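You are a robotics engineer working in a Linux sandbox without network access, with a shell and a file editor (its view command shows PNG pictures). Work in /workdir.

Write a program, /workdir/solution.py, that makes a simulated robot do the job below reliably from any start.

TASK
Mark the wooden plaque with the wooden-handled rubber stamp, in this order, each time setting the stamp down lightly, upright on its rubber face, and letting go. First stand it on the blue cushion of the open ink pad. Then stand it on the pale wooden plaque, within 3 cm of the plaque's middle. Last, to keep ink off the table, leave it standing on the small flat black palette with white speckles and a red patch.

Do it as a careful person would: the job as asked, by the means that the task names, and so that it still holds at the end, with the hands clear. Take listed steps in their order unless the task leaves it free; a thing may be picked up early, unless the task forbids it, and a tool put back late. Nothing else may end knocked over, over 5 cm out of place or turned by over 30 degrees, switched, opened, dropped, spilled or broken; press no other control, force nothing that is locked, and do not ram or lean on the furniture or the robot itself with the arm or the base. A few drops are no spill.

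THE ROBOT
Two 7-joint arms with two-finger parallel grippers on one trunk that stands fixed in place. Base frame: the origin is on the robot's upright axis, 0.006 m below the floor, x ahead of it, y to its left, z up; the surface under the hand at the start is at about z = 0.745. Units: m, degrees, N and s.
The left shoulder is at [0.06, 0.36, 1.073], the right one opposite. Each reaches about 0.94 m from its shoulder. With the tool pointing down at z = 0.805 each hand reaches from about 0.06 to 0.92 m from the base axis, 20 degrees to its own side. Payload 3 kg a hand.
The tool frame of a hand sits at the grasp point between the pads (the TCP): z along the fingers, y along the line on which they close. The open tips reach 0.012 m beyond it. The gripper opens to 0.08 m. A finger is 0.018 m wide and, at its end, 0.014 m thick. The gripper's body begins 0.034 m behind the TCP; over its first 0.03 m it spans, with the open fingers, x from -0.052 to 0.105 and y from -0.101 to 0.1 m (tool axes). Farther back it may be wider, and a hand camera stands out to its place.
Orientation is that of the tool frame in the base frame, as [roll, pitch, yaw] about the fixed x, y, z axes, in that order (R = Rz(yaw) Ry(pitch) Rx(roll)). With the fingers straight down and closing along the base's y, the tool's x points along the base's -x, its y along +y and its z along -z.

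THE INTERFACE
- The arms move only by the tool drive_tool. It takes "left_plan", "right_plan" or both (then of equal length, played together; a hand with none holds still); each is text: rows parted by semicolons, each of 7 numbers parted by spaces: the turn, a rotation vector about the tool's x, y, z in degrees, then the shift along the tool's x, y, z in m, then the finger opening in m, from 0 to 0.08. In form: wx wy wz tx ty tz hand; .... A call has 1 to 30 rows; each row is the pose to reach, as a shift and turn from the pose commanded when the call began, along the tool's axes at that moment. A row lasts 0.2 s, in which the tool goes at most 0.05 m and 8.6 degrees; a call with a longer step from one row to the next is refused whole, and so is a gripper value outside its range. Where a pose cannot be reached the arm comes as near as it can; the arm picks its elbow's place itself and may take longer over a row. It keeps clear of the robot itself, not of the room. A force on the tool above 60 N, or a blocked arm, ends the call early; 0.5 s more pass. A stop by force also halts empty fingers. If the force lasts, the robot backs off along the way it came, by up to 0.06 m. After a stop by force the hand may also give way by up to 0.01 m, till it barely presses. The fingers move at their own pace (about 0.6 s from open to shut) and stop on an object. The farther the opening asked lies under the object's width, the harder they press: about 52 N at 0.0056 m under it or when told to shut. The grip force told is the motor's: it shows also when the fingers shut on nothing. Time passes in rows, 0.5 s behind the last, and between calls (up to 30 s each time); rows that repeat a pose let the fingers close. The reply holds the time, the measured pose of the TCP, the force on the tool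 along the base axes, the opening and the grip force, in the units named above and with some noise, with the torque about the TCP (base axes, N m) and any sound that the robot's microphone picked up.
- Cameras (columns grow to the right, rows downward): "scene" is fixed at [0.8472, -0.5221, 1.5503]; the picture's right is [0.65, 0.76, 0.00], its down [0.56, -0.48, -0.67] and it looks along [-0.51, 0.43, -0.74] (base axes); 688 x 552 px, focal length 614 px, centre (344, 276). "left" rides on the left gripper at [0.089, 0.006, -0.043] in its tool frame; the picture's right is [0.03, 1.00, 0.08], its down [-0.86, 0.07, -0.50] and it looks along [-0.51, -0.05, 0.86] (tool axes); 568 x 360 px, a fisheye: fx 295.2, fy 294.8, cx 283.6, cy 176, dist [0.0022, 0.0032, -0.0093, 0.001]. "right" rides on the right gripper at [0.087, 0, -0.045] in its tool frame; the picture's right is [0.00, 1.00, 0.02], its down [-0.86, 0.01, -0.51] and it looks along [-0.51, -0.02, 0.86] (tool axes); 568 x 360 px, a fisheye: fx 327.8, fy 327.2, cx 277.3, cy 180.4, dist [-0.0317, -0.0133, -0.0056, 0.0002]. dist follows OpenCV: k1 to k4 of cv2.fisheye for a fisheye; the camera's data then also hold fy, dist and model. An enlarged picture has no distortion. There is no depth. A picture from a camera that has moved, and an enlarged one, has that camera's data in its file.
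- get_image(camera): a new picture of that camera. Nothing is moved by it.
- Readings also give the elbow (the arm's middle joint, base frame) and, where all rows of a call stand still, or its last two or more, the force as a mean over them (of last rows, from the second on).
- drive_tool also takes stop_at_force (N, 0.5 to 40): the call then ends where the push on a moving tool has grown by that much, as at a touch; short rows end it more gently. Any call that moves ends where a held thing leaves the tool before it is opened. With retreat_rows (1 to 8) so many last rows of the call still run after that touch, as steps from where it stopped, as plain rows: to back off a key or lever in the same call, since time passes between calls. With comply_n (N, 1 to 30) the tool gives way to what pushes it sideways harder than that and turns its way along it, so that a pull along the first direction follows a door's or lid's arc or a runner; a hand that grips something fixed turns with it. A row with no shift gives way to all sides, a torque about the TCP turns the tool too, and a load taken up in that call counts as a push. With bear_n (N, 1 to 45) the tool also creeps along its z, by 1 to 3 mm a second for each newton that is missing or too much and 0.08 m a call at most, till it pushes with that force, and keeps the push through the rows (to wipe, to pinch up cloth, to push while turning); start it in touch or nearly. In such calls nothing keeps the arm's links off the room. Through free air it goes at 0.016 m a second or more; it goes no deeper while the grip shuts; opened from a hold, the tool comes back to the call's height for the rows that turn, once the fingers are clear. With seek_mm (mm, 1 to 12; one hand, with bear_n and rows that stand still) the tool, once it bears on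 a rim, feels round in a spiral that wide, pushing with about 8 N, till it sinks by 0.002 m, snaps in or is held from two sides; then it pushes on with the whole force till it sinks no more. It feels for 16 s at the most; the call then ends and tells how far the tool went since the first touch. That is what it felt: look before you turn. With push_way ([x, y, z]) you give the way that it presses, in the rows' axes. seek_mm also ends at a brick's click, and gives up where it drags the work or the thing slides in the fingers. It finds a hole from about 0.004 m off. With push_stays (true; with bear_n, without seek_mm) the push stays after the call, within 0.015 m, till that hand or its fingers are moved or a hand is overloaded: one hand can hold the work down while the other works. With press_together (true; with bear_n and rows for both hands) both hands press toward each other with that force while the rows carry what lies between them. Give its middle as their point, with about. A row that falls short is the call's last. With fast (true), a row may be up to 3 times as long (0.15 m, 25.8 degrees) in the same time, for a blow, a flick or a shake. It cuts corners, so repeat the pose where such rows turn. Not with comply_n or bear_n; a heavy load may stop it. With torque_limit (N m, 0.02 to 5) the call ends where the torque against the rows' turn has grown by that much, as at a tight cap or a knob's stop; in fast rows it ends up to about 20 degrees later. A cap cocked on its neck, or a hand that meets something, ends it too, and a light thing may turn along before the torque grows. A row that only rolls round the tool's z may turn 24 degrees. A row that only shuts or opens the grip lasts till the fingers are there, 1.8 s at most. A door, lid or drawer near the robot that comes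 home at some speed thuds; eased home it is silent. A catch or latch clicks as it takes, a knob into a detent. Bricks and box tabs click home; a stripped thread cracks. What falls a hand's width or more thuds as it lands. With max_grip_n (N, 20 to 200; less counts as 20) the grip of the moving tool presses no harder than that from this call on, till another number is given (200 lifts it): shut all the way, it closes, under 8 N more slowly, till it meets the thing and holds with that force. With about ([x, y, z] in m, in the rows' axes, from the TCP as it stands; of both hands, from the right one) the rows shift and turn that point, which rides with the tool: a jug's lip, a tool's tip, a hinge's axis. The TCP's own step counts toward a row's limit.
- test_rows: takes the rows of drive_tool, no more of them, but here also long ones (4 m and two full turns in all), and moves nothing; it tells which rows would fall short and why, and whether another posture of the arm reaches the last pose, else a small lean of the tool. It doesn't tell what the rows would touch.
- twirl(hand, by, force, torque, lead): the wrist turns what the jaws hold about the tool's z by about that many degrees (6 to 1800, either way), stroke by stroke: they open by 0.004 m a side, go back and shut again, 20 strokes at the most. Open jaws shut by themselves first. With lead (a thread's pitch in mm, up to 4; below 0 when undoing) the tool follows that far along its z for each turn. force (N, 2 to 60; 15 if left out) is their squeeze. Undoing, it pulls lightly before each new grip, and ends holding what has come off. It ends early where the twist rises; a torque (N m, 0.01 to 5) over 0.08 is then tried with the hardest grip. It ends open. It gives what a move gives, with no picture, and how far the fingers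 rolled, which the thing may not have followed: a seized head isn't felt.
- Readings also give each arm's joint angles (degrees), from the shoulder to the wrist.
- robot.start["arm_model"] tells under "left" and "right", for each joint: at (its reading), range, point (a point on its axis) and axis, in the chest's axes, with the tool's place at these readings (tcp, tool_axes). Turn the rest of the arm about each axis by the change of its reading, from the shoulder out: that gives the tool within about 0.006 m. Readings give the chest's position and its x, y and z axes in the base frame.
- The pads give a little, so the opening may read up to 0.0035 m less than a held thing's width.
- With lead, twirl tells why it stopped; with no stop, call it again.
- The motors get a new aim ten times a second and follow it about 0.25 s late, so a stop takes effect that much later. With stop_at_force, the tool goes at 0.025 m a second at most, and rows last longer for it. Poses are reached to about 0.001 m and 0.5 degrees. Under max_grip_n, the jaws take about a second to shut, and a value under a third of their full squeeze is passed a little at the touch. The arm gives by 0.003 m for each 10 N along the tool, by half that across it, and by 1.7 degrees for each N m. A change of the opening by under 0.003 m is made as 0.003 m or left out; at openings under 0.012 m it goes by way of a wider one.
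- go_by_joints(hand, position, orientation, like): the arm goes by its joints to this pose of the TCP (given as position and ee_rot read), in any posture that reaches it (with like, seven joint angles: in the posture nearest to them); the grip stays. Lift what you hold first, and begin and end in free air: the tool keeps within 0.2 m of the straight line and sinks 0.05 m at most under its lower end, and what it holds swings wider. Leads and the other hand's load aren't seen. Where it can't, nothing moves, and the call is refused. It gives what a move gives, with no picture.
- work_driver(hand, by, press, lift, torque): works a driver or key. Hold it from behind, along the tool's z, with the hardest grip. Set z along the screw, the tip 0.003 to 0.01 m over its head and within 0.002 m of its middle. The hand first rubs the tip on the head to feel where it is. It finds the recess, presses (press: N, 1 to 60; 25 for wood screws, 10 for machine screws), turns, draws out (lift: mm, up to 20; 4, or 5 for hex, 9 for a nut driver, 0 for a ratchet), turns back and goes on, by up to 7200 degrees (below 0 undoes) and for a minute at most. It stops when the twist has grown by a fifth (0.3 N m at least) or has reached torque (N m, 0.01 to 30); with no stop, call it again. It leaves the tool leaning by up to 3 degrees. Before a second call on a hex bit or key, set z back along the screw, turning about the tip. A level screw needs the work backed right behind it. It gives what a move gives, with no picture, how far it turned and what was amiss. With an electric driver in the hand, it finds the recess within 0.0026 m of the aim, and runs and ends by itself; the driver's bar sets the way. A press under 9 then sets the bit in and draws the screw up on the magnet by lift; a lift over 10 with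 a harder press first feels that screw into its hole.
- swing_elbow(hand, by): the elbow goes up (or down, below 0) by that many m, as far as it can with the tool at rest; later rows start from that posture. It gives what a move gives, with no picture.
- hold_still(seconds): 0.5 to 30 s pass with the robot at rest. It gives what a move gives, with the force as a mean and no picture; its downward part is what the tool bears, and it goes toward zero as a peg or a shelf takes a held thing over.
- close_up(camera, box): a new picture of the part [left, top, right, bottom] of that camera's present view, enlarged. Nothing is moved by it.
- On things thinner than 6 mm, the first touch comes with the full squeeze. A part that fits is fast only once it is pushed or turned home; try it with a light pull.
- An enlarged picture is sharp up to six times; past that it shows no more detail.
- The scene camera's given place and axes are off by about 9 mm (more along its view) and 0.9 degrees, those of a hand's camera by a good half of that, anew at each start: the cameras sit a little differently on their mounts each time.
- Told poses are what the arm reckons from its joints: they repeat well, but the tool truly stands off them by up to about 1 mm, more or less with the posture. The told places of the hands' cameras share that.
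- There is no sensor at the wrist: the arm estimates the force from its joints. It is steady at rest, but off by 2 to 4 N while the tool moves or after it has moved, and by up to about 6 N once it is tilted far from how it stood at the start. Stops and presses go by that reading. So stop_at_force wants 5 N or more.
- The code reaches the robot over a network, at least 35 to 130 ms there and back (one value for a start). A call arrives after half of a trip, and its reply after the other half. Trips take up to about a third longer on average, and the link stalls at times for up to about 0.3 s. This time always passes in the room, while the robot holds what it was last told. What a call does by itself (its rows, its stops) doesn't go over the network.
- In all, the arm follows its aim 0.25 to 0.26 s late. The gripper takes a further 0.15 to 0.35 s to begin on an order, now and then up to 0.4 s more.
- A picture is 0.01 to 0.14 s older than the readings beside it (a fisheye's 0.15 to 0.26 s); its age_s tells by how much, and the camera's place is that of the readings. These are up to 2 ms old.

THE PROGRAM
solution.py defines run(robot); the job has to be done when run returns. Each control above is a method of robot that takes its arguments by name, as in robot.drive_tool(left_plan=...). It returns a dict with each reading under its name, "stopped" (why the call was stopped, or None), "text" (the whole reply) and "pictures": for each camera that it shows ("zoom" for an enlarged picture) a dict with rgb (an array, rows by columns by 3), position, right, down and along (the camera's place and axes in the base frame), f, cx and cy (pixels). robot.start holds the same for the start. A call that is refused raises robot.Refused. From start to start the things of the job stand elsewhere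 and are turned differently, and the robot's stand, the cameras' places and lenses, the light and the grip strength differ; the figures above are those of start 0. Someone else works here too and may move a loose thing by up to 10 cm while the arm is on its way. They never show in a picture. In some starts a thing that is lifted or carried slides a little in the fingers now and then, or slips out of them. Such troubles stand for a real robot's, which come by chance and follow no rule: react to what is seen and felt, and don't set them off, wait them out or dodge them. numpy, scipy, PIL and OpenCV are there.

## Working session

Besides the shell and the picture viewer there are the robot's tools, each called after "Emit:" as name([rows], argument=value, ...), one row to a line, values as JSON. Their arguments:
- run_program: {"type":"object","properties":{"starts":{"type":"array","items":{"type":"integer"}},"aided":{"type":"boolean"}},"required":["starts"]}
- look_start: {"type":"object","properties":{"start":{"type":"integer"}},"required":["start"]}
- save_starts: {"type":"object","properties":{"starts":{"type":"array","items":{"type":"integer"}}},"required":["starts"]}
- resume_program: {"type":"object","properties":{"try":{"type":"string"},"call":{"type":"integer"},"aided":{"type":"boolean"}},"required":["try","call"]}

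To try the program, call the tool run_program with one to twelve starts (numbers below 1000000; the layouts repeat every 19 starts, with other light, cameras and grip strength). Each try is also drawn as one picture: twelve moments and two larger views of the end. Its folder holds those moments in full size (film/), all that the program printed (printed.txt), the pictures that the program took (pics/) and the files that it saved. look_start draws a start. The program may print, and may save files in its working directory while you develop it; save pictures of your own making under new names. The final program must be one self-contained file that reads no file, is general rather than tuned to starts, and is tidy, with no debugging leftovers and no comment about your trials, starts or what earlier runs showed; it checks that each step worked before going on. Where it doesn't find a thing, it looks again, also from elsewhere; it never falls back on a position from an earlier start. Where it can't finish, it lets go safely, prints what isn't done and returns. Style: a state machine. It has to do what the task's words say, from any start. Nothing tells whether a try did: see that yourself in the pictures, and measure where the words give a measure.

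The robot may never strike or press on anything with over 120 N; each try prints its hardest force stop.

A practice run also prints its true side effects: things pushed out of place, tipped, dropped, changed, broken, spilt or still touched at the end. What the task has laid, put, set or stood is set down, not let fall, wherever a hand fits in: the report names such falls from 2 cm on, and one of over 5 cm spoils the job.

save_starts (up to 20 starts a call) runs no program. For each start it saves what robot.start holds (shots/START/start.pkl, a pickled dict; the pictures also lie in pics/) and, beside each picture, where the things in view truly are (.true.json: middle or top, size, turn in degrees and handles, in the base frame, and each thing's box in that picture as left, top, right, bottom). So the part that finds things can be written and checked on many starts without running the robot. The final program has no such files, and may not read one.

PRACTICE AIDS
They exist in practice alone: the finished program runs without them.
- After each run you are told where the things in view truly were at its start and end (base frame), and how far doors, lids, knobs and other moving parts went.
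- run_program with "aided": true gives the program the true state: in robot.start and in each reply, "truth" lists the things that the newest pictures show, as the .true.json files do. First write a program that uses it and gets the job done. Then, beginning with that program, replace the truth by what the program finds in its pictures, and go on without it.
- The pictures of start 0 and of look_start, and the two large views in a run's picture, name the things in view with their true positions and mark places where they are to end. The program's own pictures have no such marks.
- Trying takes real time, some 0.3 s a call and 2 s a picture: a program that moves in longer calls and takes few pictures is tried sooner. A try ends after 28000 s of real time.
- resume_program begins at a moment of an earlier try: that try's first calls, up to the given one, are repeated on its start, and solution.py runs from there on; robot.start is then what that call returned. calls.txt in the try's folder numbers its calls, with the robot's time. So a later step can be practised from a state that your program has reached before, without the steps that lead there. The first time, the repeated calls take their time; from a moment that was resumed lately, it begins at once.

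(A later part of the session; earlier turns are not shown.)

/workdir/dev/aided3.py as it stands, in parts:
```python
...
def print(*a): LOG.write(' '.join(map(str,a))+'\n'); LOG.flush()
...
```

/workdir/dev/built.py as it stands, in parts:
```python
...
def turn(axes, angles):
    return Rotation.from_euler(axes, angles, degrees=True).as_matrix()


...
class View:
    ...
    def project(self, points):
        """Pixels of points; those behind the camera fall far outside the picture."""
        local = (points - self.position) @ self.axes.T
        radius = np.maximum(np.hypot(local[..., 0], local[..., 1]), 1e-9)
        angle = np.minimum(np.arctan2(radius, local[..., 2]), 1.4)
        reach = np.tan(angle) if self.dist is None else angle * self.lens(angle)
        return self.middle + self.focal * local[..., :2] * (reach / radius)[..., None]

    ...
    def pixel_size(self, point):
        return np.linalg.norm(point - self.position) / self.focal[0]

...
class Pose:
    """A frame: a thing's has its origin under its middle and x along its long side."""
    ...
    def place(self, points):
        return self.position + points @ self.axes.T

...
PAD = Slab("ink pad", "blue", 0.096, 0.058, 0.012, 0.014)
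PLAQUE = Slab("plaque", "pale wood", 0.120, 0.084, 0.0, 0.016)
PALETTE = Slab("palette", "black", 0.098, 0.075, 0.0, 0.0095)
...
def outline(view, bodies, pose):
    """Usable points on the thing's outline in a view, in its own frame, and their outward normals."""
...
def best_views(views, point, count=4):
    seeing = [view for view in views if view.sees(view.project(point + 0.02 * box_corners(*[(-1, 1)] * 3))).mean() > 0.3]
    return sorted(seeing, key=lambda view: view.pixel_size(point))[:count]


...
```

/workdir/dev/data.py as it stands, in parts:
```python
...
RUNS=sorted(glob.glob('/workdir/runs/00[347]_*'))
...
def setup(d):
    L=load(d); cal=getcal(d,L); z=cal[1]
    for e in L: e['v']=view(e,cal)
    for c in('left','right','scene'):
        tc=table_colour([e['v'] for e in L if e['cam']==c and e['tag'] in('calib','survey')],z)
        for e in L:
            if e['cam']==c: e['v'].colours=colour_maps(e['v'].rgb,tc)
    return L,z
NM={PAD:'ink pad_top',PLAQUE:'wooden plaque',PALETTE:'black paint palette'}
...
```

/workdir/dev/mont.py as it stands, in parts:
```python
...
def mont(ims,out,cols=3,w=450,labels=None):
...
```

```bash
cd /workdir && cat parts/c_find.py
```

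```text
# ---------------------------------------------------------------- colours

def log_colour(rgb):
    """Redness, yellowness and lightness."""
    red, green, blue = np.moveaxis(np.log(rgb + 4), -1, 0)
    return np.stack([red - green, green - blue, green], axis=-1)


def table_colour(views, table_z):
    """The bare table's colour in one camera's views; all colours are judged against it."""
    points = level_grid(((0.42, 0.75), (-0.45, 0.33)), table_z, 0.01).reshape(-1, 3)
    seen = []
    for view in views:
        pixels = view.project(points)
        seen.append(sample(view.rgb, pixels)[view.sees(pixels)])
    return np.median(log_colour(np.vstack(seen)), axis=0)


def colour_maps(rgb, table):
    """How well each pixel (0 to 1) suits each colour that matters."""
    def ramp(value, none, full):
        return np.clip((value - none) / (full - none), 0, 1)

    red, yellow, light = np.moveaxis(log_colour(rgb) - table, -1, 0)
    warm = red + yellow + 0.17 * light
    ruddy = ramp(red - 0.2 * yellow, 0.05, 0.14)
    bright_red = ramp(red - 0.5 * yellow, 0.22, 0.36)
    return {
        "stamp": ruddy,
        "brown wood": ruddy * ramp(yellow, -0.1, 0.05) * ramp(red, 0.46, 0.36),
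        "pale wood": ramp(warm, 0.07, 0.17) * ramp(red - 0.2 * yellow, 0.14, 0.09) * ramp(yellow, 0.6, 0.45),
        "white": ramp(red + yellow, -0.05, -0.12) * ramp(light, -0.4, -0.1) * ramp(yellow, -0.45, -0.3),
        "blue": ramp(red + yellow, -0.45, -0.85) * ramp(yellow, -0.25, -0.45),
        "black": np.maximum(ramp(warm, -0.1, -0.26), bright_red),
        "red": bright_red,
        "yellow": ramp(yellow - red, 0.4, 0.6),
        "teal": ramp(red, -0.25, -0.45) * ramp(yellow, -0.42, -0.3),
    }


# ---------------------------------------------------------------- shapes

@dataclass(frozen=True)
class Pose:
    """A frame: a thing's has its origin under its middle and x along its long side."""
    position: np.ndarray
    axes: np.ndarray

    def place(self, points):
        return self.position + points @ self.axes.T

    def __matmul__(self, other):
        return Pose(self.place(other.position), self.axes @ other.axes)

    def inverse(self):
        return Pose(-self.position @ self.axes, self.axes.T)

    def moved(self, shift, spin, pivot):
        """Shifted, and turned by a rotation vector about one of its own points."""
        axes = Rotation.from_rotvec(spin).as_matrix() @ self.axes
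        return Pose(self.place(pivot) + shift - axes @ pivot, axes)

    @property
    def yaw(self):
        return bearing(self.axes[:, 0])

    @property
    def lean(self):
        return np.degrees(np.arccos(np.clip(self.axes[2, 2], -1, 1)))


@dataclass(frozen=True)
class Slab:
    """A flat rectangular thing that the stamp is to stand on."""
    name: str
    colour: str
    length: float
    width: float
    bottom: float
    top: float

    @cached_property
    def bodies(self):
        return [box_corners((-self.length / 2, self.length / 2), (-self.width / 2, self.width / 2),
                            (self.bottom, self.top))]


def lathe(profile):
    angles = np.linspace(0, 2 * np.pi, 18, endpoint=False)
    return np.array([(r * np.cos(a), r * np.sin(a), z) for z, r in profile for a in angles])


PAD = Slab("ink pad", "blue", 0.096, 0.058, 0.012, 0.014)
PLAQUE = Slab("plaque", "pale wood", 0.120, 0.084, 0.0, 0.016)
PALETTE = Slab("palette", "black", 0.098, 0.075, 0.0, 0.0095)
STATIONS = (PAD, PLAQUE, PALETTE)

KNOB = np.array([0.0, 0.0, 0.061])
FACE = box_corners((-0.029, 0.029), (-0.014, 0.014), (0.0,))
STAMP = [box_corners((-0.0305, 0.0305), (-0.0155, 0.0155), (0.004, 0.0185)),
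         lathe([(0.019, 0.0085), (0.033, 0.0073)]),
         lathe([(0.033, 0.0073), (0.048, 0.0125), (0.060, 0.0158), (0.067, 0.015), (0.073, 0.011), (0.078, 0.001)])]

SLIDING = np.eye(6)[[0, 1, 5]]
FREE = np.eye(6)


# ---------------------------------------------------------------- fitting

def outline(view, bodies, pose):
    """Usable points on the thing's outline in a view, in its own frame, and their outward normals."""
    corners = [view.project(pose.place(body)).astype(np.float32) for body in bodies]
    hulls = [cv2.convexHull(c, returnPoints=False)[:, 0] for c in corners]
    points, normals = [], []
    for index, (body, hull) in enumerate(zip(bodies, hulls)):
        loop = np.append(hull, hull[0])
        run = np.append(0, np.cumsum(np.linalg.norm(np.diff(corners[index][loop], axis=0), axis=1)))
        stops = np.arange(0.5, run[-1] - 0.1, max(2.0, 0.003 / view.pixel_size(pose.position)))
        here, ahead = (np.stack([np.interp(s, run, axis) for axis in body[loop].T], axis=-1)
                       for s in (stops, stops + 0.1))
        pixels = view.project(pose.place(here))
        tangents = unit(view.project(pose.place(ahead)) - pixels)
        others = [c[h] for i, (c, h) in enumerate(zip(corners, hulls)) if i != index]
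        for point, pixel, tangent in zip(here, pixels, tangents):
            if all(cv2.pointPolygonTest(other, tuple(pixel), True) < -1 for other in others):
                points.append(point)
                normals.append((tangent[1], -tangent[0]))
    return np.reshape(points, (-1, 3)), np.reshape(normals, (-1, 2))


@dataclass
class Edges:
    """Where a colour ends in a view, looked for across a thing's expected outline."""
    view: View
    points: np.ndarray
    normals: np.ndarray
    pixels: np.ndarray
    contrast: np.ndarray

    def gaps(self, pose):
        across = ((self.view.project(pose.place(self.points)) - self.pixels) * self.normals).sum(1)
        return across * self.view.pixel_size(pose.position)


def find_edges(views, bodies, colour, pose, reach):
    found = []
    for view in views:
        points, normals = outline(view, bodies, pose)
        if len(points) == 0:
            continue
        step = max(0.5, 0.0005 / view.pixel_size(pose.position))
        count = int(reach / view.pixel_size(pose.position) / step) + 8
        offsets = (np.arange(-count, count) + 0.5) * step
        lines = view.project(pose.place(points))[:, None] + offsets[:, None] * normals[:, None]
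        keep = view.sees(lines).all(1)
        if colour == "stamp":
            # White may be the stamp's own label, so it tells nothing about the outline.
            keep &= sample(view.colours["white"], lines)[:, :count].max(1) < 0.5
        if not keep.any():
            continue
        total = np.pad(np.cumsum(sample(view.colours[colour], lines[keep]), axis=1), ((0, 0), (1, 0)))
        contrast = (2 * total[:, 6:-6] - total[:, :-12] - total[:, 12:]) / 6
        shifts = np.arange(6 - count, count - 5)
        best = np.argmax(contrast - 0.15 * abs(shifts) / count, axis=1)
        pixels = lines[keep].mean(1) + (shifts[best] * step)[:, None] * normals[keep]
        found.append(Edges(view, points[keep], normals[keep], pixels, contrast[np.arange(len(best)), best]))
    return found


def fit(views, bodies, colour, pose, freedoms, pivot=np.zeros(3)):
    """Move a shape along the given freedoms onto the colour's edges.

    Returns its pose and the share of its outline that the pictures bear out.
    """
    def moved(start, amounts):
        motion = amounts @ freedoms
        return start.moved(motion[:3] * 0.01, motion[3:] * 0.25, pivot)

    def residuals(amounts, start, edges):
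        now = moved(start, amounts)
        return np.concatenate([e.gaps(now)[e.contrast > 0.35] / 0.001 for e in edges] + [amounts])

    for reach in (0.010, 0.007, 0.004, 0.003):
        edges = find_edges(views, bodies, colour, pose, reach)
        solved = least_squares(residuals, np.zeros(len(freedoms)), args=(pose, edges),
                               loss="cauchy", f_scale=reach * 300, max_nfev=8)
        pose = moved(pose, solved.x)
    agreed = [(e.contrast > 0.35) & (abs(e.gaps(pose)) < 0.003) for e in edges]
    return pose, sum(map(np.sum, agreed)) / max(sum(map(len, agreed)), 20)


def plan_view(views, colour, grid):
    """The colour on a level grid, merged over the views, and where it is seen at all."""
    total, weights = np.zeros((2, *grid.shape[:2]), np.float32)
    for view in views:
        pixels = view.project(grid)
        steepness = unit(view.position - grid)[..., 2]
        weight = view.sees(pixels) * (steepness > 0.25) * steepness ** 4
        total += weight * sample(view.colours[colour], pixels)
        weights += weight
    return total / np.maximum(weights, 1e-9), (weights > 0).astype(np.float32)


def peaks(score, count, apart, least):
    score = score.copy()
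    for _ in range(count):
        row, column = np.unravel_index(np.argmax(score), score.shape)
        if score[row, column] < least:
            return
        yield row, column
        cv2.circle(score, (int(column), int(row)), apart, least - 1, -1)


def best_views(views, point, count=4):
    seeing = [view for view in views if view.sees(view.project(point + 0.02 * box_corners(*[(-1, 1)] * 3))).mean() > 0.3]
    return sorted(seeing, key=lambda view: view.pixel_size(point))[:count]


def looks_like_palette(views, pose, pad):
    """The red patch tells the palette from the ink pad's dark lid; where it may be hidden, the place does."""
    cells = pose.place(box_corners((-0.036, 0.036), (-0.028, 0.028), (PALETTE.top,)))
    seen = np.array([view.sees(view.project(cells)) for view in views])
    red = np.array([sample(view.colours["red"], view.project(cells)) for view in views])
    if (red * seen).max() > 0.5:
        return True
    return not seen.any(0).all() and pad is not None and np.linalg.norm(pose.position - pad.position) > 0.095


def find_slab(views, slab, table_z, area=WORK_AREA, pad=None):
    """The slab's pose, or None."""
    cell = 0.003
    grid = level_grid(area, table_z + slab.top, cell)
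    plan, seen = plan_view(views, slab.colour, grid)
    around = level_grid(area_around((cell / 2, cell / 2), 29.5 * cell), 0, cell)
    yaws = np.arange(0, 180, 7.5)
    scores = []
    for yaw in yaws:
        local = abs(around @ turn("z", yaw))
        outside = np.maximum(local[..., 0] - slab.length / 2, local[..., 1] - slab.width / 2)
        inner = (outside < 0).astype(np.float32)
        ring = ((outside > 0.004) & (outside < 0.014)).astype(np.float32)
        score = (cv2.filter2D(plan, -1, 2 * inner - 1.5 * ring, borderType=cv2.BORDER_CONSTANT)
                 - cv2.filter2D(seen, -1, inner, borderType=cv2.BORDER_CONSTANT))
        scores.append(score / inner.sum())
    scores = np.array(scores)
    found, best = None, 0.0
    for row, column in peaks(scores.max(0), 3, 16, 0.2):
        near = best_views(views, grid[row, column]) or views
        guess = Pose(grid[row, column] - slab.top * UP, turn("z", yaws[scores[:, row, column].argmax()]))
        pose, support = fit(near, slab.bodies, slab.colour, guess, SLIDING)
        DBG.append((slab.name, pose.position, scores[:, row, column].max(), support))
        merit = support + scores[:, row, column].max()
        if support > 0.6 and merit > best and (slab is not PALETTE or looks_like_palette(near, pose, pad)):
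            found, best = pose, merit
    return found


def stamp_overlaps(views, poses):
    """For poses near one another: how well the stamp's silhouette and its colour coincide (0 to 1)."""
    middle = np.mean([pose.place(KNOB / 2) for pose in poses], axis=0)
    shared, joined = np.zeros((2, len(poses)))
    for view in views:
        scale = 0.002 / view.pixel_size(middle)
        corner = view.project(middle) - 36 * scale
        pixels = corner + scale * np.moveaxis(np.indices((72, 72))[::-1], 0, -1)
        counted = view.sees(pixels) * (1 - sample(view.colours["white"], pixels))
        colour = sample(view.colours["stamp"], pixels) * counted
        drawn = [((view.project(np.array([pose.place(body) for pose in poses])) - corner) / scale * 16).astype(np.int32)
                 for body in STAMP]
        for index in range(len(poses)):
            mask = np.zeros((72, 72), np.float32)
            for body in drawn:
                cv2.fillConvexPoly(mask, cv2.convexHull(body[index]), 1, shift=4)
            shared[index] += np.vdot(mask, colour)
            joined[index] += np.vdot(mask, counted - colour) + colour.sum()
    return shared / np.maximum(joined, 1)


def fit_stamp(views, guesses, freedoms):
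    """Refine the likeliest guess; returns the pose, the outline's support and the overlap."""
    guess = guesses[np.argmax(stamp_overlaps(views, guesses))]
    pose, support = fit(views, STAMP, "stamp", guess, freedoms, KNOB)
    return pose, support, stamp_overlaps(views, [pose])[0]


def find_stamp(views, table_z, area=WORK_AREA):
    """The pose of the stamp, standing or lying, from two views or more; or None."""
    grid = level_grid(area, table_z + 0.03, 0.004)
    plan, _ = plan_view(views, "brown wood", grid)
    ways_to_rest = [(np.eye(3), 0.0305, range(0, 180, 15)),
                    (turn("x", 90), 0.016, range(0, 360, 20)),
                    (turn("y", 108), 0.025, range(0, 360, 20))]
    shifts = box_corners((-0.009, 0, 0.009), (-0.009, 0, 0.009), (0, 0.014))
    found, best = None, 0.0
    for row, column in peaks(cv2.GaussianBlur(plan, (0, 0), 5), 4, 12, 0.12):
        near = best_views(views, grid[row, column])
        if len(near) < 2:
            continue
        for axes, height, yaws in ways_to_rest:
            middle = np.append(grid[row, column, :2], table_z + height)
            turned = [turn("z", yaw) @ axes for yaw in yaws]
            guesses = [Pose(middle + shift - t @ KNOB / 2, t) for t in turned for shift in shifts]
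            pose, support, overlap = fit_stamp(near, guesses, FREE)
            foot = min(pose.place(body)[:, 2].min() for body in STAMP + [FACE]) - table_z
            DBG.append(("stamp", pose.position, overlap, support, foot, pose.lean))
            if support > 0.55 and -0.008 < foot < 0.03 and support + overlap > best:
                found, best = pose, support + overlap
    return found


DBG = []
```

```bash
cd /workdir && cat dev/data.py dev/t_surv.py dev/base.py dev/aided3.py dev/mont.py dev/sum.sh
```

```text
import sys,glob,pickle,cv2,numpy as np,types,os
np.set_printoptions(suppress=True,linewidth=200)
src=''.join(open(f).read() for f in sorted(glob.glob('/workdir/parts/*.py')))
open('/workdir/dev/built.py','w').write(src)
sys.path.insert(0,'/workdir/dev'); import built as S
from built import *
from mont import mont
RUNS=sorted(glob.glob('/workdir/runs/00[347]_*'))
def load(d):
    L=pickle.load(open(d+'/log.pkl','rb')); fs=[f for f in sorted(glob.glob(d+'/pics/*.png')) if '/000_' not in f]
    for e,f in zip(L,fs):
        e['pic']['rgb']=cv2.imread(f)[...,::-1].copy(); e['file']=f
        assert int(e['pic']['rgb'].sum())==e['sum'],f
    return L
def toolpose(e):
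    h=e['cam']; return np.array(e['read'][h+'_position']),turn('xyz',e['read'][h+'_ee_rot'])
def view(e,cal=None):
    v=View(e['cam'],e['pic'])
    if e['cam']!='scene':
        if cal: v.correct(cal[0][e['cam']])
        p,R=toolpose(e); v.ignore([p+b@R.T for b in finger_bodies(e['read'][e['cam']+'_opening'])])
    return v
def getcal(d,L):
    f='/workdir/dev/cal_'+os.path.basename(d)+'.pkl'
    if not os.path.exists(f): pickle.dump(calibrate([view(e) for e in L if e['tag']=='calib' and e['cam']!='scene']),open(f,'wb'))
    return pickle.load(open(f,'rb'))
def setup(d):
    L=load(d); cal=getcal(d,L); z=cal[1]
    for e in L: e['v']=view(e,cal)
    for c in('left','right','scene'):
        tc=table_colour([e['v'] for e in L if e['cam']==c and e['tag'] in('calib','survey')],z)
        for e in L:
            if e['cam']==c: e['v'].colours=colour_maps(e['v'].rgb,tc)
    return L,z
NM={PAD:'ink pad_top',PLAQUE:'wooden plaque',PALETTE:'black paint palette'}
def slaberr(s,p,T):
    if p is None: return None
    t=T[NM[s]]; return np.round([np.linalg.norm(p.position[:2]-t.get('top',t.get('centre'))[:2])*1e3,wrap(p.yaw-t['yaw']-(90 if s is PALETTE else 0),180)],1)
def stamperr(p,T):
    if p is None: return None
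    t=T['rubber stamp']; return np.round([*((p.place(KNOB)-t['handles'][0])*1e3),np.linalg.norm(p.place(np.array([0,0,.039]))-t['centre'])*1e3,wrap(p.yaw-t['yaw'],180),p.lean-t['tilt']],1)
def draw(v,items,colour=None):
    im=v.picture['rgb'][...,::-1].copy()
    if colour: im=(np.dstack([v.colours[colour]]*3)*255).astype(np.uint8); im[...,0]=np.maximum(im[...,0],v.colours['white']*160)
    im[v.usable<.5]//=2
    for bodies,p in items:
        if p is None: continue
        for u in v.project(p.place(outline(v,bodies,p)[0])): cv2.circle(im,(int(u[0]*16),int(u[1]*16)),14,(0,255,0),-1,cv2.LINE_AA,4)
    return im
from data import *
import time
for d in RUNS:
    L,z=setup(d); vs=[e['v'] for e in L if e['tag'] in('calib','park') and e['cam']!='scene']; T=[e for e in L if e['tag']=='park'][-1]['T']; t=time.time(); o=[]
    for s in STATIONS:
        S.DBG.clear(); o+=[slaberr(s,find_slab(vs,s,z),T),' '.join('%.2f/%.2f'%x[2:] for x in S.DBG),'|']
    t1=time.time(); S.DBG.clear(); p=find_stamp(vs,z)
    print(d[-11:].replace('start',''),*o,stamperr(p,T),' '.join('%.2f/%.2f'%x[2:4] for x in sorted(S.DBG,key=lambda x:-x[2]-x[3])[:3]),'%.1f %.1f'%(t1-t,time.time()-t1))
import numpy as np, cv2, pickle
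from scipy.spatial.transform import Rotation as Rot
def ori(head,tilt=0):
    return Rot.from_euler('ZY',[head,-tilt],degrees=True).as_matrix()@np.diag([-1.,1,-1])
def project(c,P):
    d=np.atleast_2d(P)-c['position']; x=d@c['right']; y=d@c['down']; z=d@c['along']
    if c.get('model')=='fisheye':
        r=np.hypot(x,y); th=np.arctan2(r,z); k=c['dist']; td=th*(1+k[0]*th**2+k[1]*th**4+k[2]*th**6+k[3]*th**8)
        return np.stack([c['cx']+c['f']*td*x/r,c['cy']+c['fy']*td*y/r],-1)
    return np.stack([c['cx']+c['f']*x/z,c['cy']+c.get('fy',c['f'])*y/z],-1)
SH={'left':np.array([.06,.36]),'right':np.array([.06,-.36])}
PARK={'left':[.36,.37,1.12,0,0],'right':[.33,-.50,1.08,-27,0]}
class B:
    def __init__(s,robot):
        s.r=robot; s.last=robot.start; s.op={'left':.08,'right':.08}; s.log=[]; s.T={}
        s.p={h:np.array([*robot.start[h+'_position'],*(Rot.from_matrix(s.pose(h)[1]@np.diag([-1.,1,-1])).as_euler('ZYX',degrees=True)[:2]*[1,-1])]) for h in s.op}; s.tr(robot.start)
    def tr(s,r):
        for t in r.get('truth',[]):
            n=t['name']+('_top' if 'top' in t else ''); o=s.T.get(n)
            if o and n in('ink pad','wooden plaque','black paint palette','paint pot') and np.linalg.norm(np.subtract(o['centre'],t['centre']))>.004: print('MOVED',n,o['centre'],t['centre'],o['yaw'],t['yaw'],s.last['clock'])
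            s.T[n]=t
    def pose(s,h): return np.array(s.last[h+'_position']), Rot.from_euler('xyz',s.last[h+'_ee_rot'],degrees=True).as_matrix()
    def move(s,h,goal,op=None,step=.035,rest=0,tag='',**kw):
        if op is not None: s.op[h]=op
        a=s.p[h]; goal=np.array(goal,float); d=goal-a
        n=int(max(1,np.ceil(np.linalg.norm(d[3:])/7),np.ceil(np.linalg.norm(d[:3])/step)))
        P=[a+d*k/n for k in range(1,n+1)]+[goal]*rest
        for i in range(0,len(P),30):
            p0,R0=s.pose(h)
            rows=';'.join(' '.join('%.5f'%v for v in [*Rot.from_matrix(R0.T@ori(*q[3:])).as_rotvec(degrees=True),*(R0.T@(q[:3]-p0)),s.op[h]]) for q in P[i:i+30])
            r=s.last=s.r.drive_tool(**{h+'_plan':rows},**kw); s.tr(r)
            ex=[l for l in r['text'].split('\n') if not l.startswith(('left_','right_','chest','clock')) and 'joints allow' not in l]
            p1,R1=s.pose(h); e=Rot.from_matrix(R1@np.diag([-1.,1,-1])).as_euler('ZYX',degrees=True)
            mid=(P[i][3]+P[min(i+29,len(P)-1)][3])/2
            s.p[h]=np.array([*p1,mid+(e[0]-mid+180)%360-180,-e[1]])
            print(tag,h,r['clock'],np.round(goal,3),'err',np.round((s.p[h]-goal)*[1e3,1e3,1e3,1,1],1),'F',r[h+'_force'],'op',r[h+'_opening'],r[h+'_grip_force'],'q',r[h+'_joint angles'],r['stopped'] or '',ex or '')
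            if r['stopped'] or ex: break
        return r
    def pic(s,cam,tag,box=None):
        r=s.r.get_image(camera=cam) if box is None else s.r.close_up(camera=cam,box=[int(v) for v in box])
        p=list(r['pictures'].values())[0]; s.tr(r)
        s.log.append(dict(cam=cam,tag=tag,zoom=box is not None,pic={k:v for k,v in p.items() if k!='rgb'},sum=int(p['rgb'].sum()),truth=r.get('truth'),T=dict(s.T),read={k:v for k,v in s.last.items() if k not in('pictures','truth','arm_model','text')}))
        return p
    def zoom(s,cam,p,P,rad,tag):
        u,v=project(p,P)[0]; H,W=p['rgb'].shape[:2]; r=min(p['f']*rad/np.linalg.norm(P-p['position']),H/2)
        u=np.clip(u,r,W-r); v=np.clip(v,r,H-r)
        return s.pic(cam,tag,[u-r,v-r,u+r,v+r])
    def grip(s,h,op,f=40):
        s.op[h]=op
        for i in range(3):
            r=s.last=s.r.drive_tool(**{h+'_plan':';'.join(['0 0 0 0 0 0 %g'%op]*2)},max_grip_n=f)
            print('grip',r['clock'],r[h+'_opening'],r[h+'_grip_force'])
            if op>0 or r[h+'_grip_force']>10: break
LOG=open('log.txt','w')
def print(*a): LOG.write(' '.join(map(str,a))+'\n'); LOG.flush()
np.set_printoptions(suppress=True)
def az(h,p): d=p[:2]-SH[h]; return np.degrees(np.arctan2(d[1],d[0]))
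def run(robot):
    b=B(robot)
    try: job(b)
    finally: pickle.dump(b.log,open('log.pkl','wb'))
import numpy as np, cv2, pickle
from scipy.spatial.transform import Rotation as Rot
def ori(head,tilt=0):
    return Rot.from_euler('ZY',[head,-tilt],degrees=True).as_matrix()@np.diag([-1.,1,-1])
def project(c,P):
    d=np.atleast_2d(P)-c['position']; x=d@c['right']; y=d@c['down']; z=d@c['along']
    if c.get('model')=='fisheye':
        r=np.hypot(x,y); th=np.arctan2(r,z); k=c['dist']; td=th*(1+k[0]*th**2+k[1]*th**4+k[2]*th**6+k[3]*th**8)
        return np.stack([c['cx']+c['f']*td*x/r,c['cy']+c['fy']*td*y/r],-1)
    return np.stack([c['cx']+c['f']*x/z,c['cy']+c.get('fy',c['f'])*y/z],-1)
SH={'left':np.array([.06,.36]),'right':np.array([.06,-.36])}
PARK={'left':[.36,.37,1.12,0,0],'right':[.33,-.50,1.08,-27,0]}
class B:
    def __init__(s,robot):
        s.r=robot; s.last=robot.start; s.op={'left':.08,'right':.08}; s.log=[]; s.T={}
        s.p={h:np.array([*robot.start[h+'_position'],0,0.]) for h in s.op}; s.tr(robot.start)
    def tr(s,r):
        for t in r.get('truth',[]):
            n=t['name']+('_top' if 'top' in t else ''); o=s.T.get(n)
            if o and n in('ink pad','wooden plaque','black paint palette','paint pot') and np.linalg.norm(np.subtract(o['centre'],t['centre']))>.004: print('MOVED',n,o['centre'],t['centre'],o['yaw'],t['yaw'],s.last['clock'])
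            s.T[n]=t
    def pose(s,h): return np.array(s.last[h+'_position']), Rot.from_euler('xyz',s.last[h+'_ee_rot'],degrees=True).as_matrix()
    def move(s,h,goal,op=None,step=.035,rest=0,tag='',**kw):
        if op is not None: s.op[h]=op
        a=s.p[h]; goal=np.array(goal,float); d=goal-a
        n=int(max(1,np.ceil(np.linalg.norm(d[3:])/7),np.ceil(np.linalg.norm(d[:3])/step)))
        P=[a+d*k/n for k in range(1,n+1)]+[goal]*rest
        for i in range(0,len(P),30):
            p0,R0=s.pose(h)
            rows=';'.join(' '.join('%.5f'%v for v in [*Rot.from_matrix(R0.T@ori(*q[3:])).as_rotvec(degrees=True),*(R0.T@(q[:3]-p0)),s.op[h]]) for q in P[i:i+30])
            r=s.last=s.r.drive_tool(**{h+'_plan':rows},**kw); s.tr(r)
            ex=[l for l in r['text'].split('\n') if not l.startswith(('left_','right_','chest','clock')) and 'joints allow' not in l]
            p1,R1=s.pose(h); e=Rot.from_matrix(R1@np.diag([-1.,1,-1])).as_euler('ZYX',degrees=True)
            mid=(P[i][3]+P[min(i+29,len(P)-1)][3])/2
            s.p[h]=np.array([*p1,mid+(e[0]-mid+180)%360-180,-e[1]])
            print(tag,h,r['clock'],np.round(goal,3),'err',np.round((s.p[h]-goal)*[1e3,1e3,1e3,1,1],1),'F',r[h+'_force'],'op',r[h+'_opening'],r[h+'_grip_force'],'q',r[h+'_joint angles'],r['stopped'] or '',ex or '')
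            if r['stopped'] or ex: break
        return r
    def pic(s,cam,tag,box=None):
        r=s.r.get_image(camera=cam) if box is None else s.r.close_up(camera=cam,box=[int(v) for v in box])
        p=list(r['pictures'].values())[0]; s.tr(r)
        s.log.append(dict(cam=cam,tag=tag,zoom=box is not None,pic={k:v for k,v in p.items() if k!='rgb'},sum=int(p['rgb'].sum()),truth=r.get('truth'),T=dict(s.T),read={k:v for k,v in s.last.items() if k not in('pictures','truth','arm_model','text')}))
        return p
    def zoom(s,cam,p,P,rad,tag):
        u,v=project(p,P)[0]; H,W=p['rgb'].shape[:2]; r=min(p['f']*rad/np.linalg.norm(P-p['position']),H/2)
        u=np.clip(u,r,W-r); v=np.clip(v,r,H-r)
        return s.pic(cam,tag,[u-r,v-r,u+r,v+r])
    def grip(s,h,op):
        s.op[h]=op
        for i in range(3):
            r=s.last=s.r.drive_tool(**{h+'_plan':';'.join(['0 0 0 0 0 0 %g'%op]*2)},max_grip_n=40)
            print('grip',r['clock'],r[h+'_opening'],r[h+'_grip_force'])
            if op>0 or r[h+'_grip_force']>10: break
LOG=open('log.txt','w')
def print(*a): LOG.write(' '.join(map(str,a))+'\n'); LOG.flush()
np.set_printoptions(suppress=True)
def az(h,p): d=p[:2]-SH[h]; return np.degrees(np.arctan2(d[1],d[0]))
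def run(robot):
    b=B(robot)
    try: job(b)
    finally: pickle.dump(b.log,open('log.pkl','wb'))
def job(b):
    for h in SH: b.move(h,PARK[h],tag='park')
    sc=b.pic('scene','survey')
    for h,sg in(('left',1),('right',-1)):
        for p in([.46,.22,.99,-50,0],[.42,.10,1.0,0,10],[.55,.06,1.0,-5,-22],[.48,-.02,.97,40,0]):
            b.move(h,np.array(p)*[1,sg,1,sg,1],rest=2,tag='cal'); b.pic(h,'calib')
        b.move(h,PARK[h],rest=2,tag='park'); b.pic(h,'park')
    z0=b.T['rubber stamp']['foot_top_z'][0]
    for name,top in(('ink pad_top',.014),('wooden plaque',.016),('black paint palette',.0095)):
      for attempt in range(4):
        def tgt(): t=b.T[name]; return np.array(t.get('top',t.get('centre'))),t['yaw']+(90 if 'pal' in name else 0)
        st=b.T['rubber stamp']; print('STAMP',st)
        s=np.array(st['handles'][0]); t,ty=tgt()
        far={h:max(np.linalg.norm(s[:2]-SH[h]),np.linalg.norm(t[:2]-SH[h])) for h in SH}
        h=min(far,key=far.get); o='left' if h=='right' else 'right'
        if np.linalg.norm(b.p[o][:3]-PARK[o][:3])>.02: b.move(o,PARK[o],tag='park')
        if st['tilt']>10:
            b.move(h,PARK[h]); sc=b.pic('scene','fallen'); b.zoom('scene',sc,np.array(st['centre']),.09,'fallen')
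            for d in(-40,40):
                b.move(h,[*st['centre'][:2],z0+.17,az(h,s)+d,0],rest=2); b.pic(h,'fallen')
            print('FALLEN'); return
        tilt=float(np.clip((far[h]-.76)*300,0,32))
        h0,h1=az(h,s),az(h,t)
        if tilt<5:
            h0*=.5;h1*=.5
            d=(ty-st['yaw']-(h1-h0)+90)%180-90; h0-=d*.6; h1+=d*.4
        o0=.012*ori(h0,tilt)[:,2]; o1=.012*ori(h1,tilt)[:,2]; H=.061+o0[2]
        b.move(h,[*s[:2],s[2]+.10,h0,tilt],op=.08,rest=2,tag='hover'); p=b.pic(h,'hover'); b.zoom(h,p,s-[0,0,.02],.07,'hover')
        if np.linalg.norm(s-b.T['rubber stamp']['handles'][0])>.004: print('STAMP MOVED hover'); continue
        b.move(h,[*(s+o0),h0,tilt],step=.02,rest=1,tag='down'); b.pic(h,'around')
        if np.linalg.norm(s-b.T['rubber stamp']['handles'][0])>.004: print('STAMP MOVED down'); b.move(h,b.p[h]+[0,0,.1,0,0]); continue
        b.grip(h,0)
        ok=True
        for tag,g in(('lift',lambda:[*(s+o0)[:2],z0+H+.047,h0,tilt]),('carry',lambda:[*(tgt()[0]+o1)[:2],z0+H+.047,h1,tilt]),('low',lambda:[*(tgt()[0]+o1)[:2],z0+top+H+.02,h1,tilt])):
            r=b.move(h,g(),step=.025,rest=2,tag=tag); b.pic(h,tag); print('   ',b.T['rubber stamp'])
            if r[h+'_opening']<.015 or r['stopped']: ok=False;break
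        if not ok:
            print('LOST'); b.move(h,b.p[h]+[0,0,.06,0,0],op=.08,rest=3); b.pic(h,'lost'); b.pic('scene','lost'); continue
        b.move(h,[*(tgt()[0]+o1)[:2],z0+top+H-.006,h1,tilt],step=.0009,stop_at_force=5,tag='touch')
        b.grip(h,.08)
        b.move(h,b.p[h]+[0,0,.1,0,0],rest=2,tag='up'); b.pic(h,'placed'); print('PLACED',name,b.T['rubber stamp'],tgt())
        break
    rng=np.random.default_rng(int(sc['rgb'].sum()))
    s=np.array(b.T['rubber stamp']['handles'][0]); h0=b.p[h][3]
    b.move(h,[*s[:2],s[2]-.004,h0,b.p[h][4]],step=.02,rest=1); b.grip(h,0); b.move(h,b.p[h]+[0,0,.07,0,0])
    A=np.array(b.T['wooden plaque']['centre']); C=np.array(b.T['ink pad_top']['top']); w=rng.uniform(0,.7) if h=='right' else rng.uniform(.3,1)
    t=A+(C-A)*w; t[0]=max(t[0],(A[0]+C[0])/2,s[0]-.17)
    b.move(h,[*t[:2],z0+.125,az(h,t)+rng.uniform(-60,60),0]); b.move(h,b.p[h]+[0,0,-.035,0,-50],rest=2); b.pic(h,'tipped'); b.grip(h,.08)
    b.move(h,[*t[:2],z0+.2,b.p[h][3],0],rest=2); b.pic(h,'fallen'); b.pic('scene','fallen'); st=b.T['rubber stamp']; print('TIPPED',st); s=np.array(st['centre'])
    for d in(-45,45):
        b.move(h,[*s[:2],z0+.16,az(h,s)+d,0],rest=2); b.pic(h,'fallen')
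    b.move(h,PARK[h]); b.pic('scene','end',[0,0,50,50])
import sys,cv2,numpy as np,os
def mont(ims,out,cols=3,w=450,labels=None):
    h=max(int(im.shape[0]*w/im.shape[1]) for im in ims)
    T=[]
    for i,im in enumerate(ims):
        t=np.zeros((h,w,3),np.uint8); r=cv2.resize(im,(w,int(im.shape[0]*w/im.shape[1])),interpolation=cv2.INTER_AREA if w<im.shape[1] else cv2.INTER_LINEAR); t[:r.shape[0]]=r
        if labels: cv2.putText(t,labels[i],(3,13),0,.45,(0,255,255),1)
        T.append(t)
    while len(T)%cols: T.append(np.zeros((h,w,3),np.uint8))
    cv2.imwrite(out,np.vstack([np.hstack(T[i:i+cols]) for i in range(0,len(T),cols)]))
if __name__=='__main__':
    fs=sys.argv[3:]
    mont([cv2.imread(f) for f in fs],'/workdir/dev/v.png',int(sys.argv[1]),int(sys.argv[2]),[os.path.basename(f)[:-4] for f in fs])
F() { sed -E "s/'size.*'yaw'/yaw/; s/\{'name': 'rubber stamp', //; s/ q \[[^]]*\]//; s/, 'foot.*//; s/; the commanded.*//" | cut -c1-200; }; for d in "$@"; do echo == $d; grep -E -B2 "LOST" $d/log.txt | F;  grep -E "MOVED|TIPPED|reach" $d/log.txt | F; grep -E "^(lift|carry|low)" $d/log.txt | sed -E 's/.* op ([0-9.]+) ([0-9.]+).*/\1/' | tr '\n' ' '; grep -E "^touch" $d/log.txt | sed -E 's/.*err \[ *[-0-9.]+ +[-0-9.]+ +([-0-9.]+).*/t\1/' | tr '\n' ' '; grep -E "^    " $d/log.txt | sed -E "s/.*'tilt': ([0-9]+).*/\1/" | tr '\n' ' '; echo; done
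```

```bash
cd /workdir/dev && cat > t_ov.py <<'E'
from data import *
ims=[]
def truthpose(s,T,z):
    t=T[NM[s]]; return Pose(np.array([*t.get('top',t.get('centre'))[:2],z]),turn('z',t['yaw']+(90 if s is PALETTE else 0)))
def crop(v,p,bodies,colour,r=.09,S_=300):
    u=v.project(p.position); k=r/v.pixel_size(p.position); sc=S_/(2*k)
    M=np.array([[sc,0,-(u[0]-k)*sc],[0,sc,-(u[1]-k)*sc]])
    out=[]
    for im in (v.picture['rgb'][...,::-1],(np.dstack([v.colours[colour]]*3)*255).astype(np.uint8)):
        w=cv2.warpAffine(np.ascontiguousarray(im),M,(S_,S_))
        for q in v.project(p.place(outline(v,bodies,p)[0])): q=M@[*q,1]; cv2.circle(w,(int(q[0]),int(q[1])),1,(0,255,0),-1)
        out.append(w)
    return out
if __name__=='__main__':
  s=[PAD,PLAQUE,PALETTE][int(sys.argv[1])]
  for d in RUNS[int(sys.argv[2])::5]:
    L,z=setup(d); vs=[e['v'] for e in L if e['tag'] in('calib','park') and e['cam']!='scene']; T=[e for e in L if e['tag']=='park'][-1]['T']
    p=truthpose(s,T,z); print(d,T[NM[s]])
    for v in best_views(vs,p.position)[:3:2]: ims+=crop(v,p,s.bodies,s.colour)
  mont(ims,'v.png',4,300)
E
python t_ov.py 0 0
```

```text
/workdir/runs/003_start12 {'name': 'ink pad', 'top': [0.659, 0.343, 0.746], 'size': [0.096, 0.058], 'yaw': 95.0}
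/workdir/runs/004_start10 {'name': 'ink pad', 'top': [0.533, 0.305, 0.748], 'size': [0.096, 0.058], 'yaw': 55.0}
/workdir/runs/004_start4 {'name': 'ink pad', 'top': [0.564, 0.056, 0.757], 'size': [0.096, 0.058], 'yaw': -63.0}
/workdir/runs/007_start0 {'name': 'ink pad', 'top': [0.417, 0.238, 0.759], 'size': [0.096, 0.058], 'yaw': 45.0}
/workdir/runs/007_start22 {'name': 'ink pad', 'top': [0.629, 0.163, 0.745], 'size': [0.096, 0.058], 'yaw': 113.0}
```

View /workdir/dev/v.png

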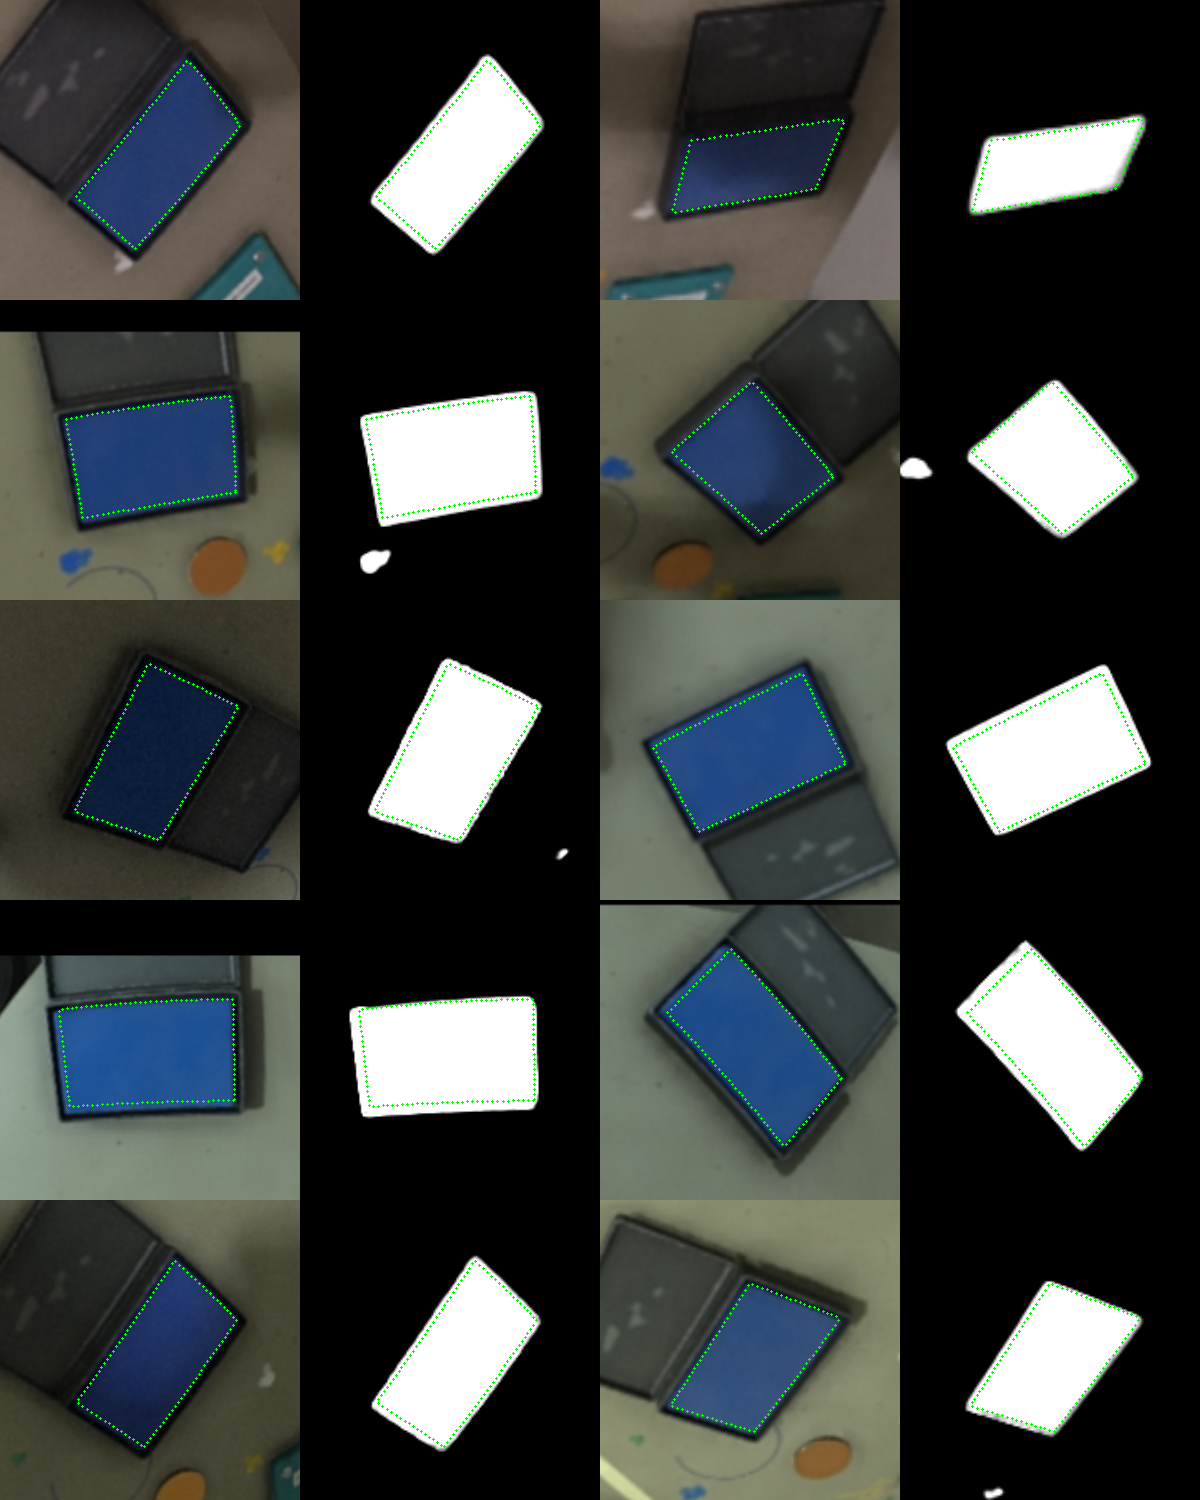

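```bash
cd /workdir/dev && python t_ov.py 2 1 | cut -c1-220
```

```text
/workdir/runs/003_start3 {'name': 'black paint palette', 'centre': [0.719, -0.026, 0.736], 'size': [0.073, 0.097, 0.009], 'yaw': -69.0, 'tilt': 0, 'foot_top_z': [0.731, 0.741]}
/workdir/runs/004_start11 {'name': 'black paint palette', 'centre': [0.711, -0.122, 0.743], 'size': [0.075, 0.098, 0.01], 'yaw': 126.0, 'tilt': 0, 'foot_top_z': [0.738, 0.748]}
/workdir/runs/004_start6 {'name': 'black paint palette', 'centre': [0.735, 0.065, 0.744], 'size': [0.073, 0.096, 0.009], 'yaw': 68.0, 'tilt': 0, 'foot_top_z': [0.739, 0.749]}
/workdir/runs/007_start15 {'name': 'black paint palette', 'centre': [0.701, 0.038, 0.751], 'size': [0.075, 0.098, 0.01], 'yaw': -143.0, 'tilt': 0, 'foot_top_z': [0.746, 0.756]}
/workdir/runs/007_start24 {'name': 'black paint palette', 'centre': [0.689, -0.089, 0.74], 'size': [0.075, 0.1, 0.01], 'yaw': 149.0, 'tilt': 0, 'foot_top_z': [0.735, 0.744]}
```

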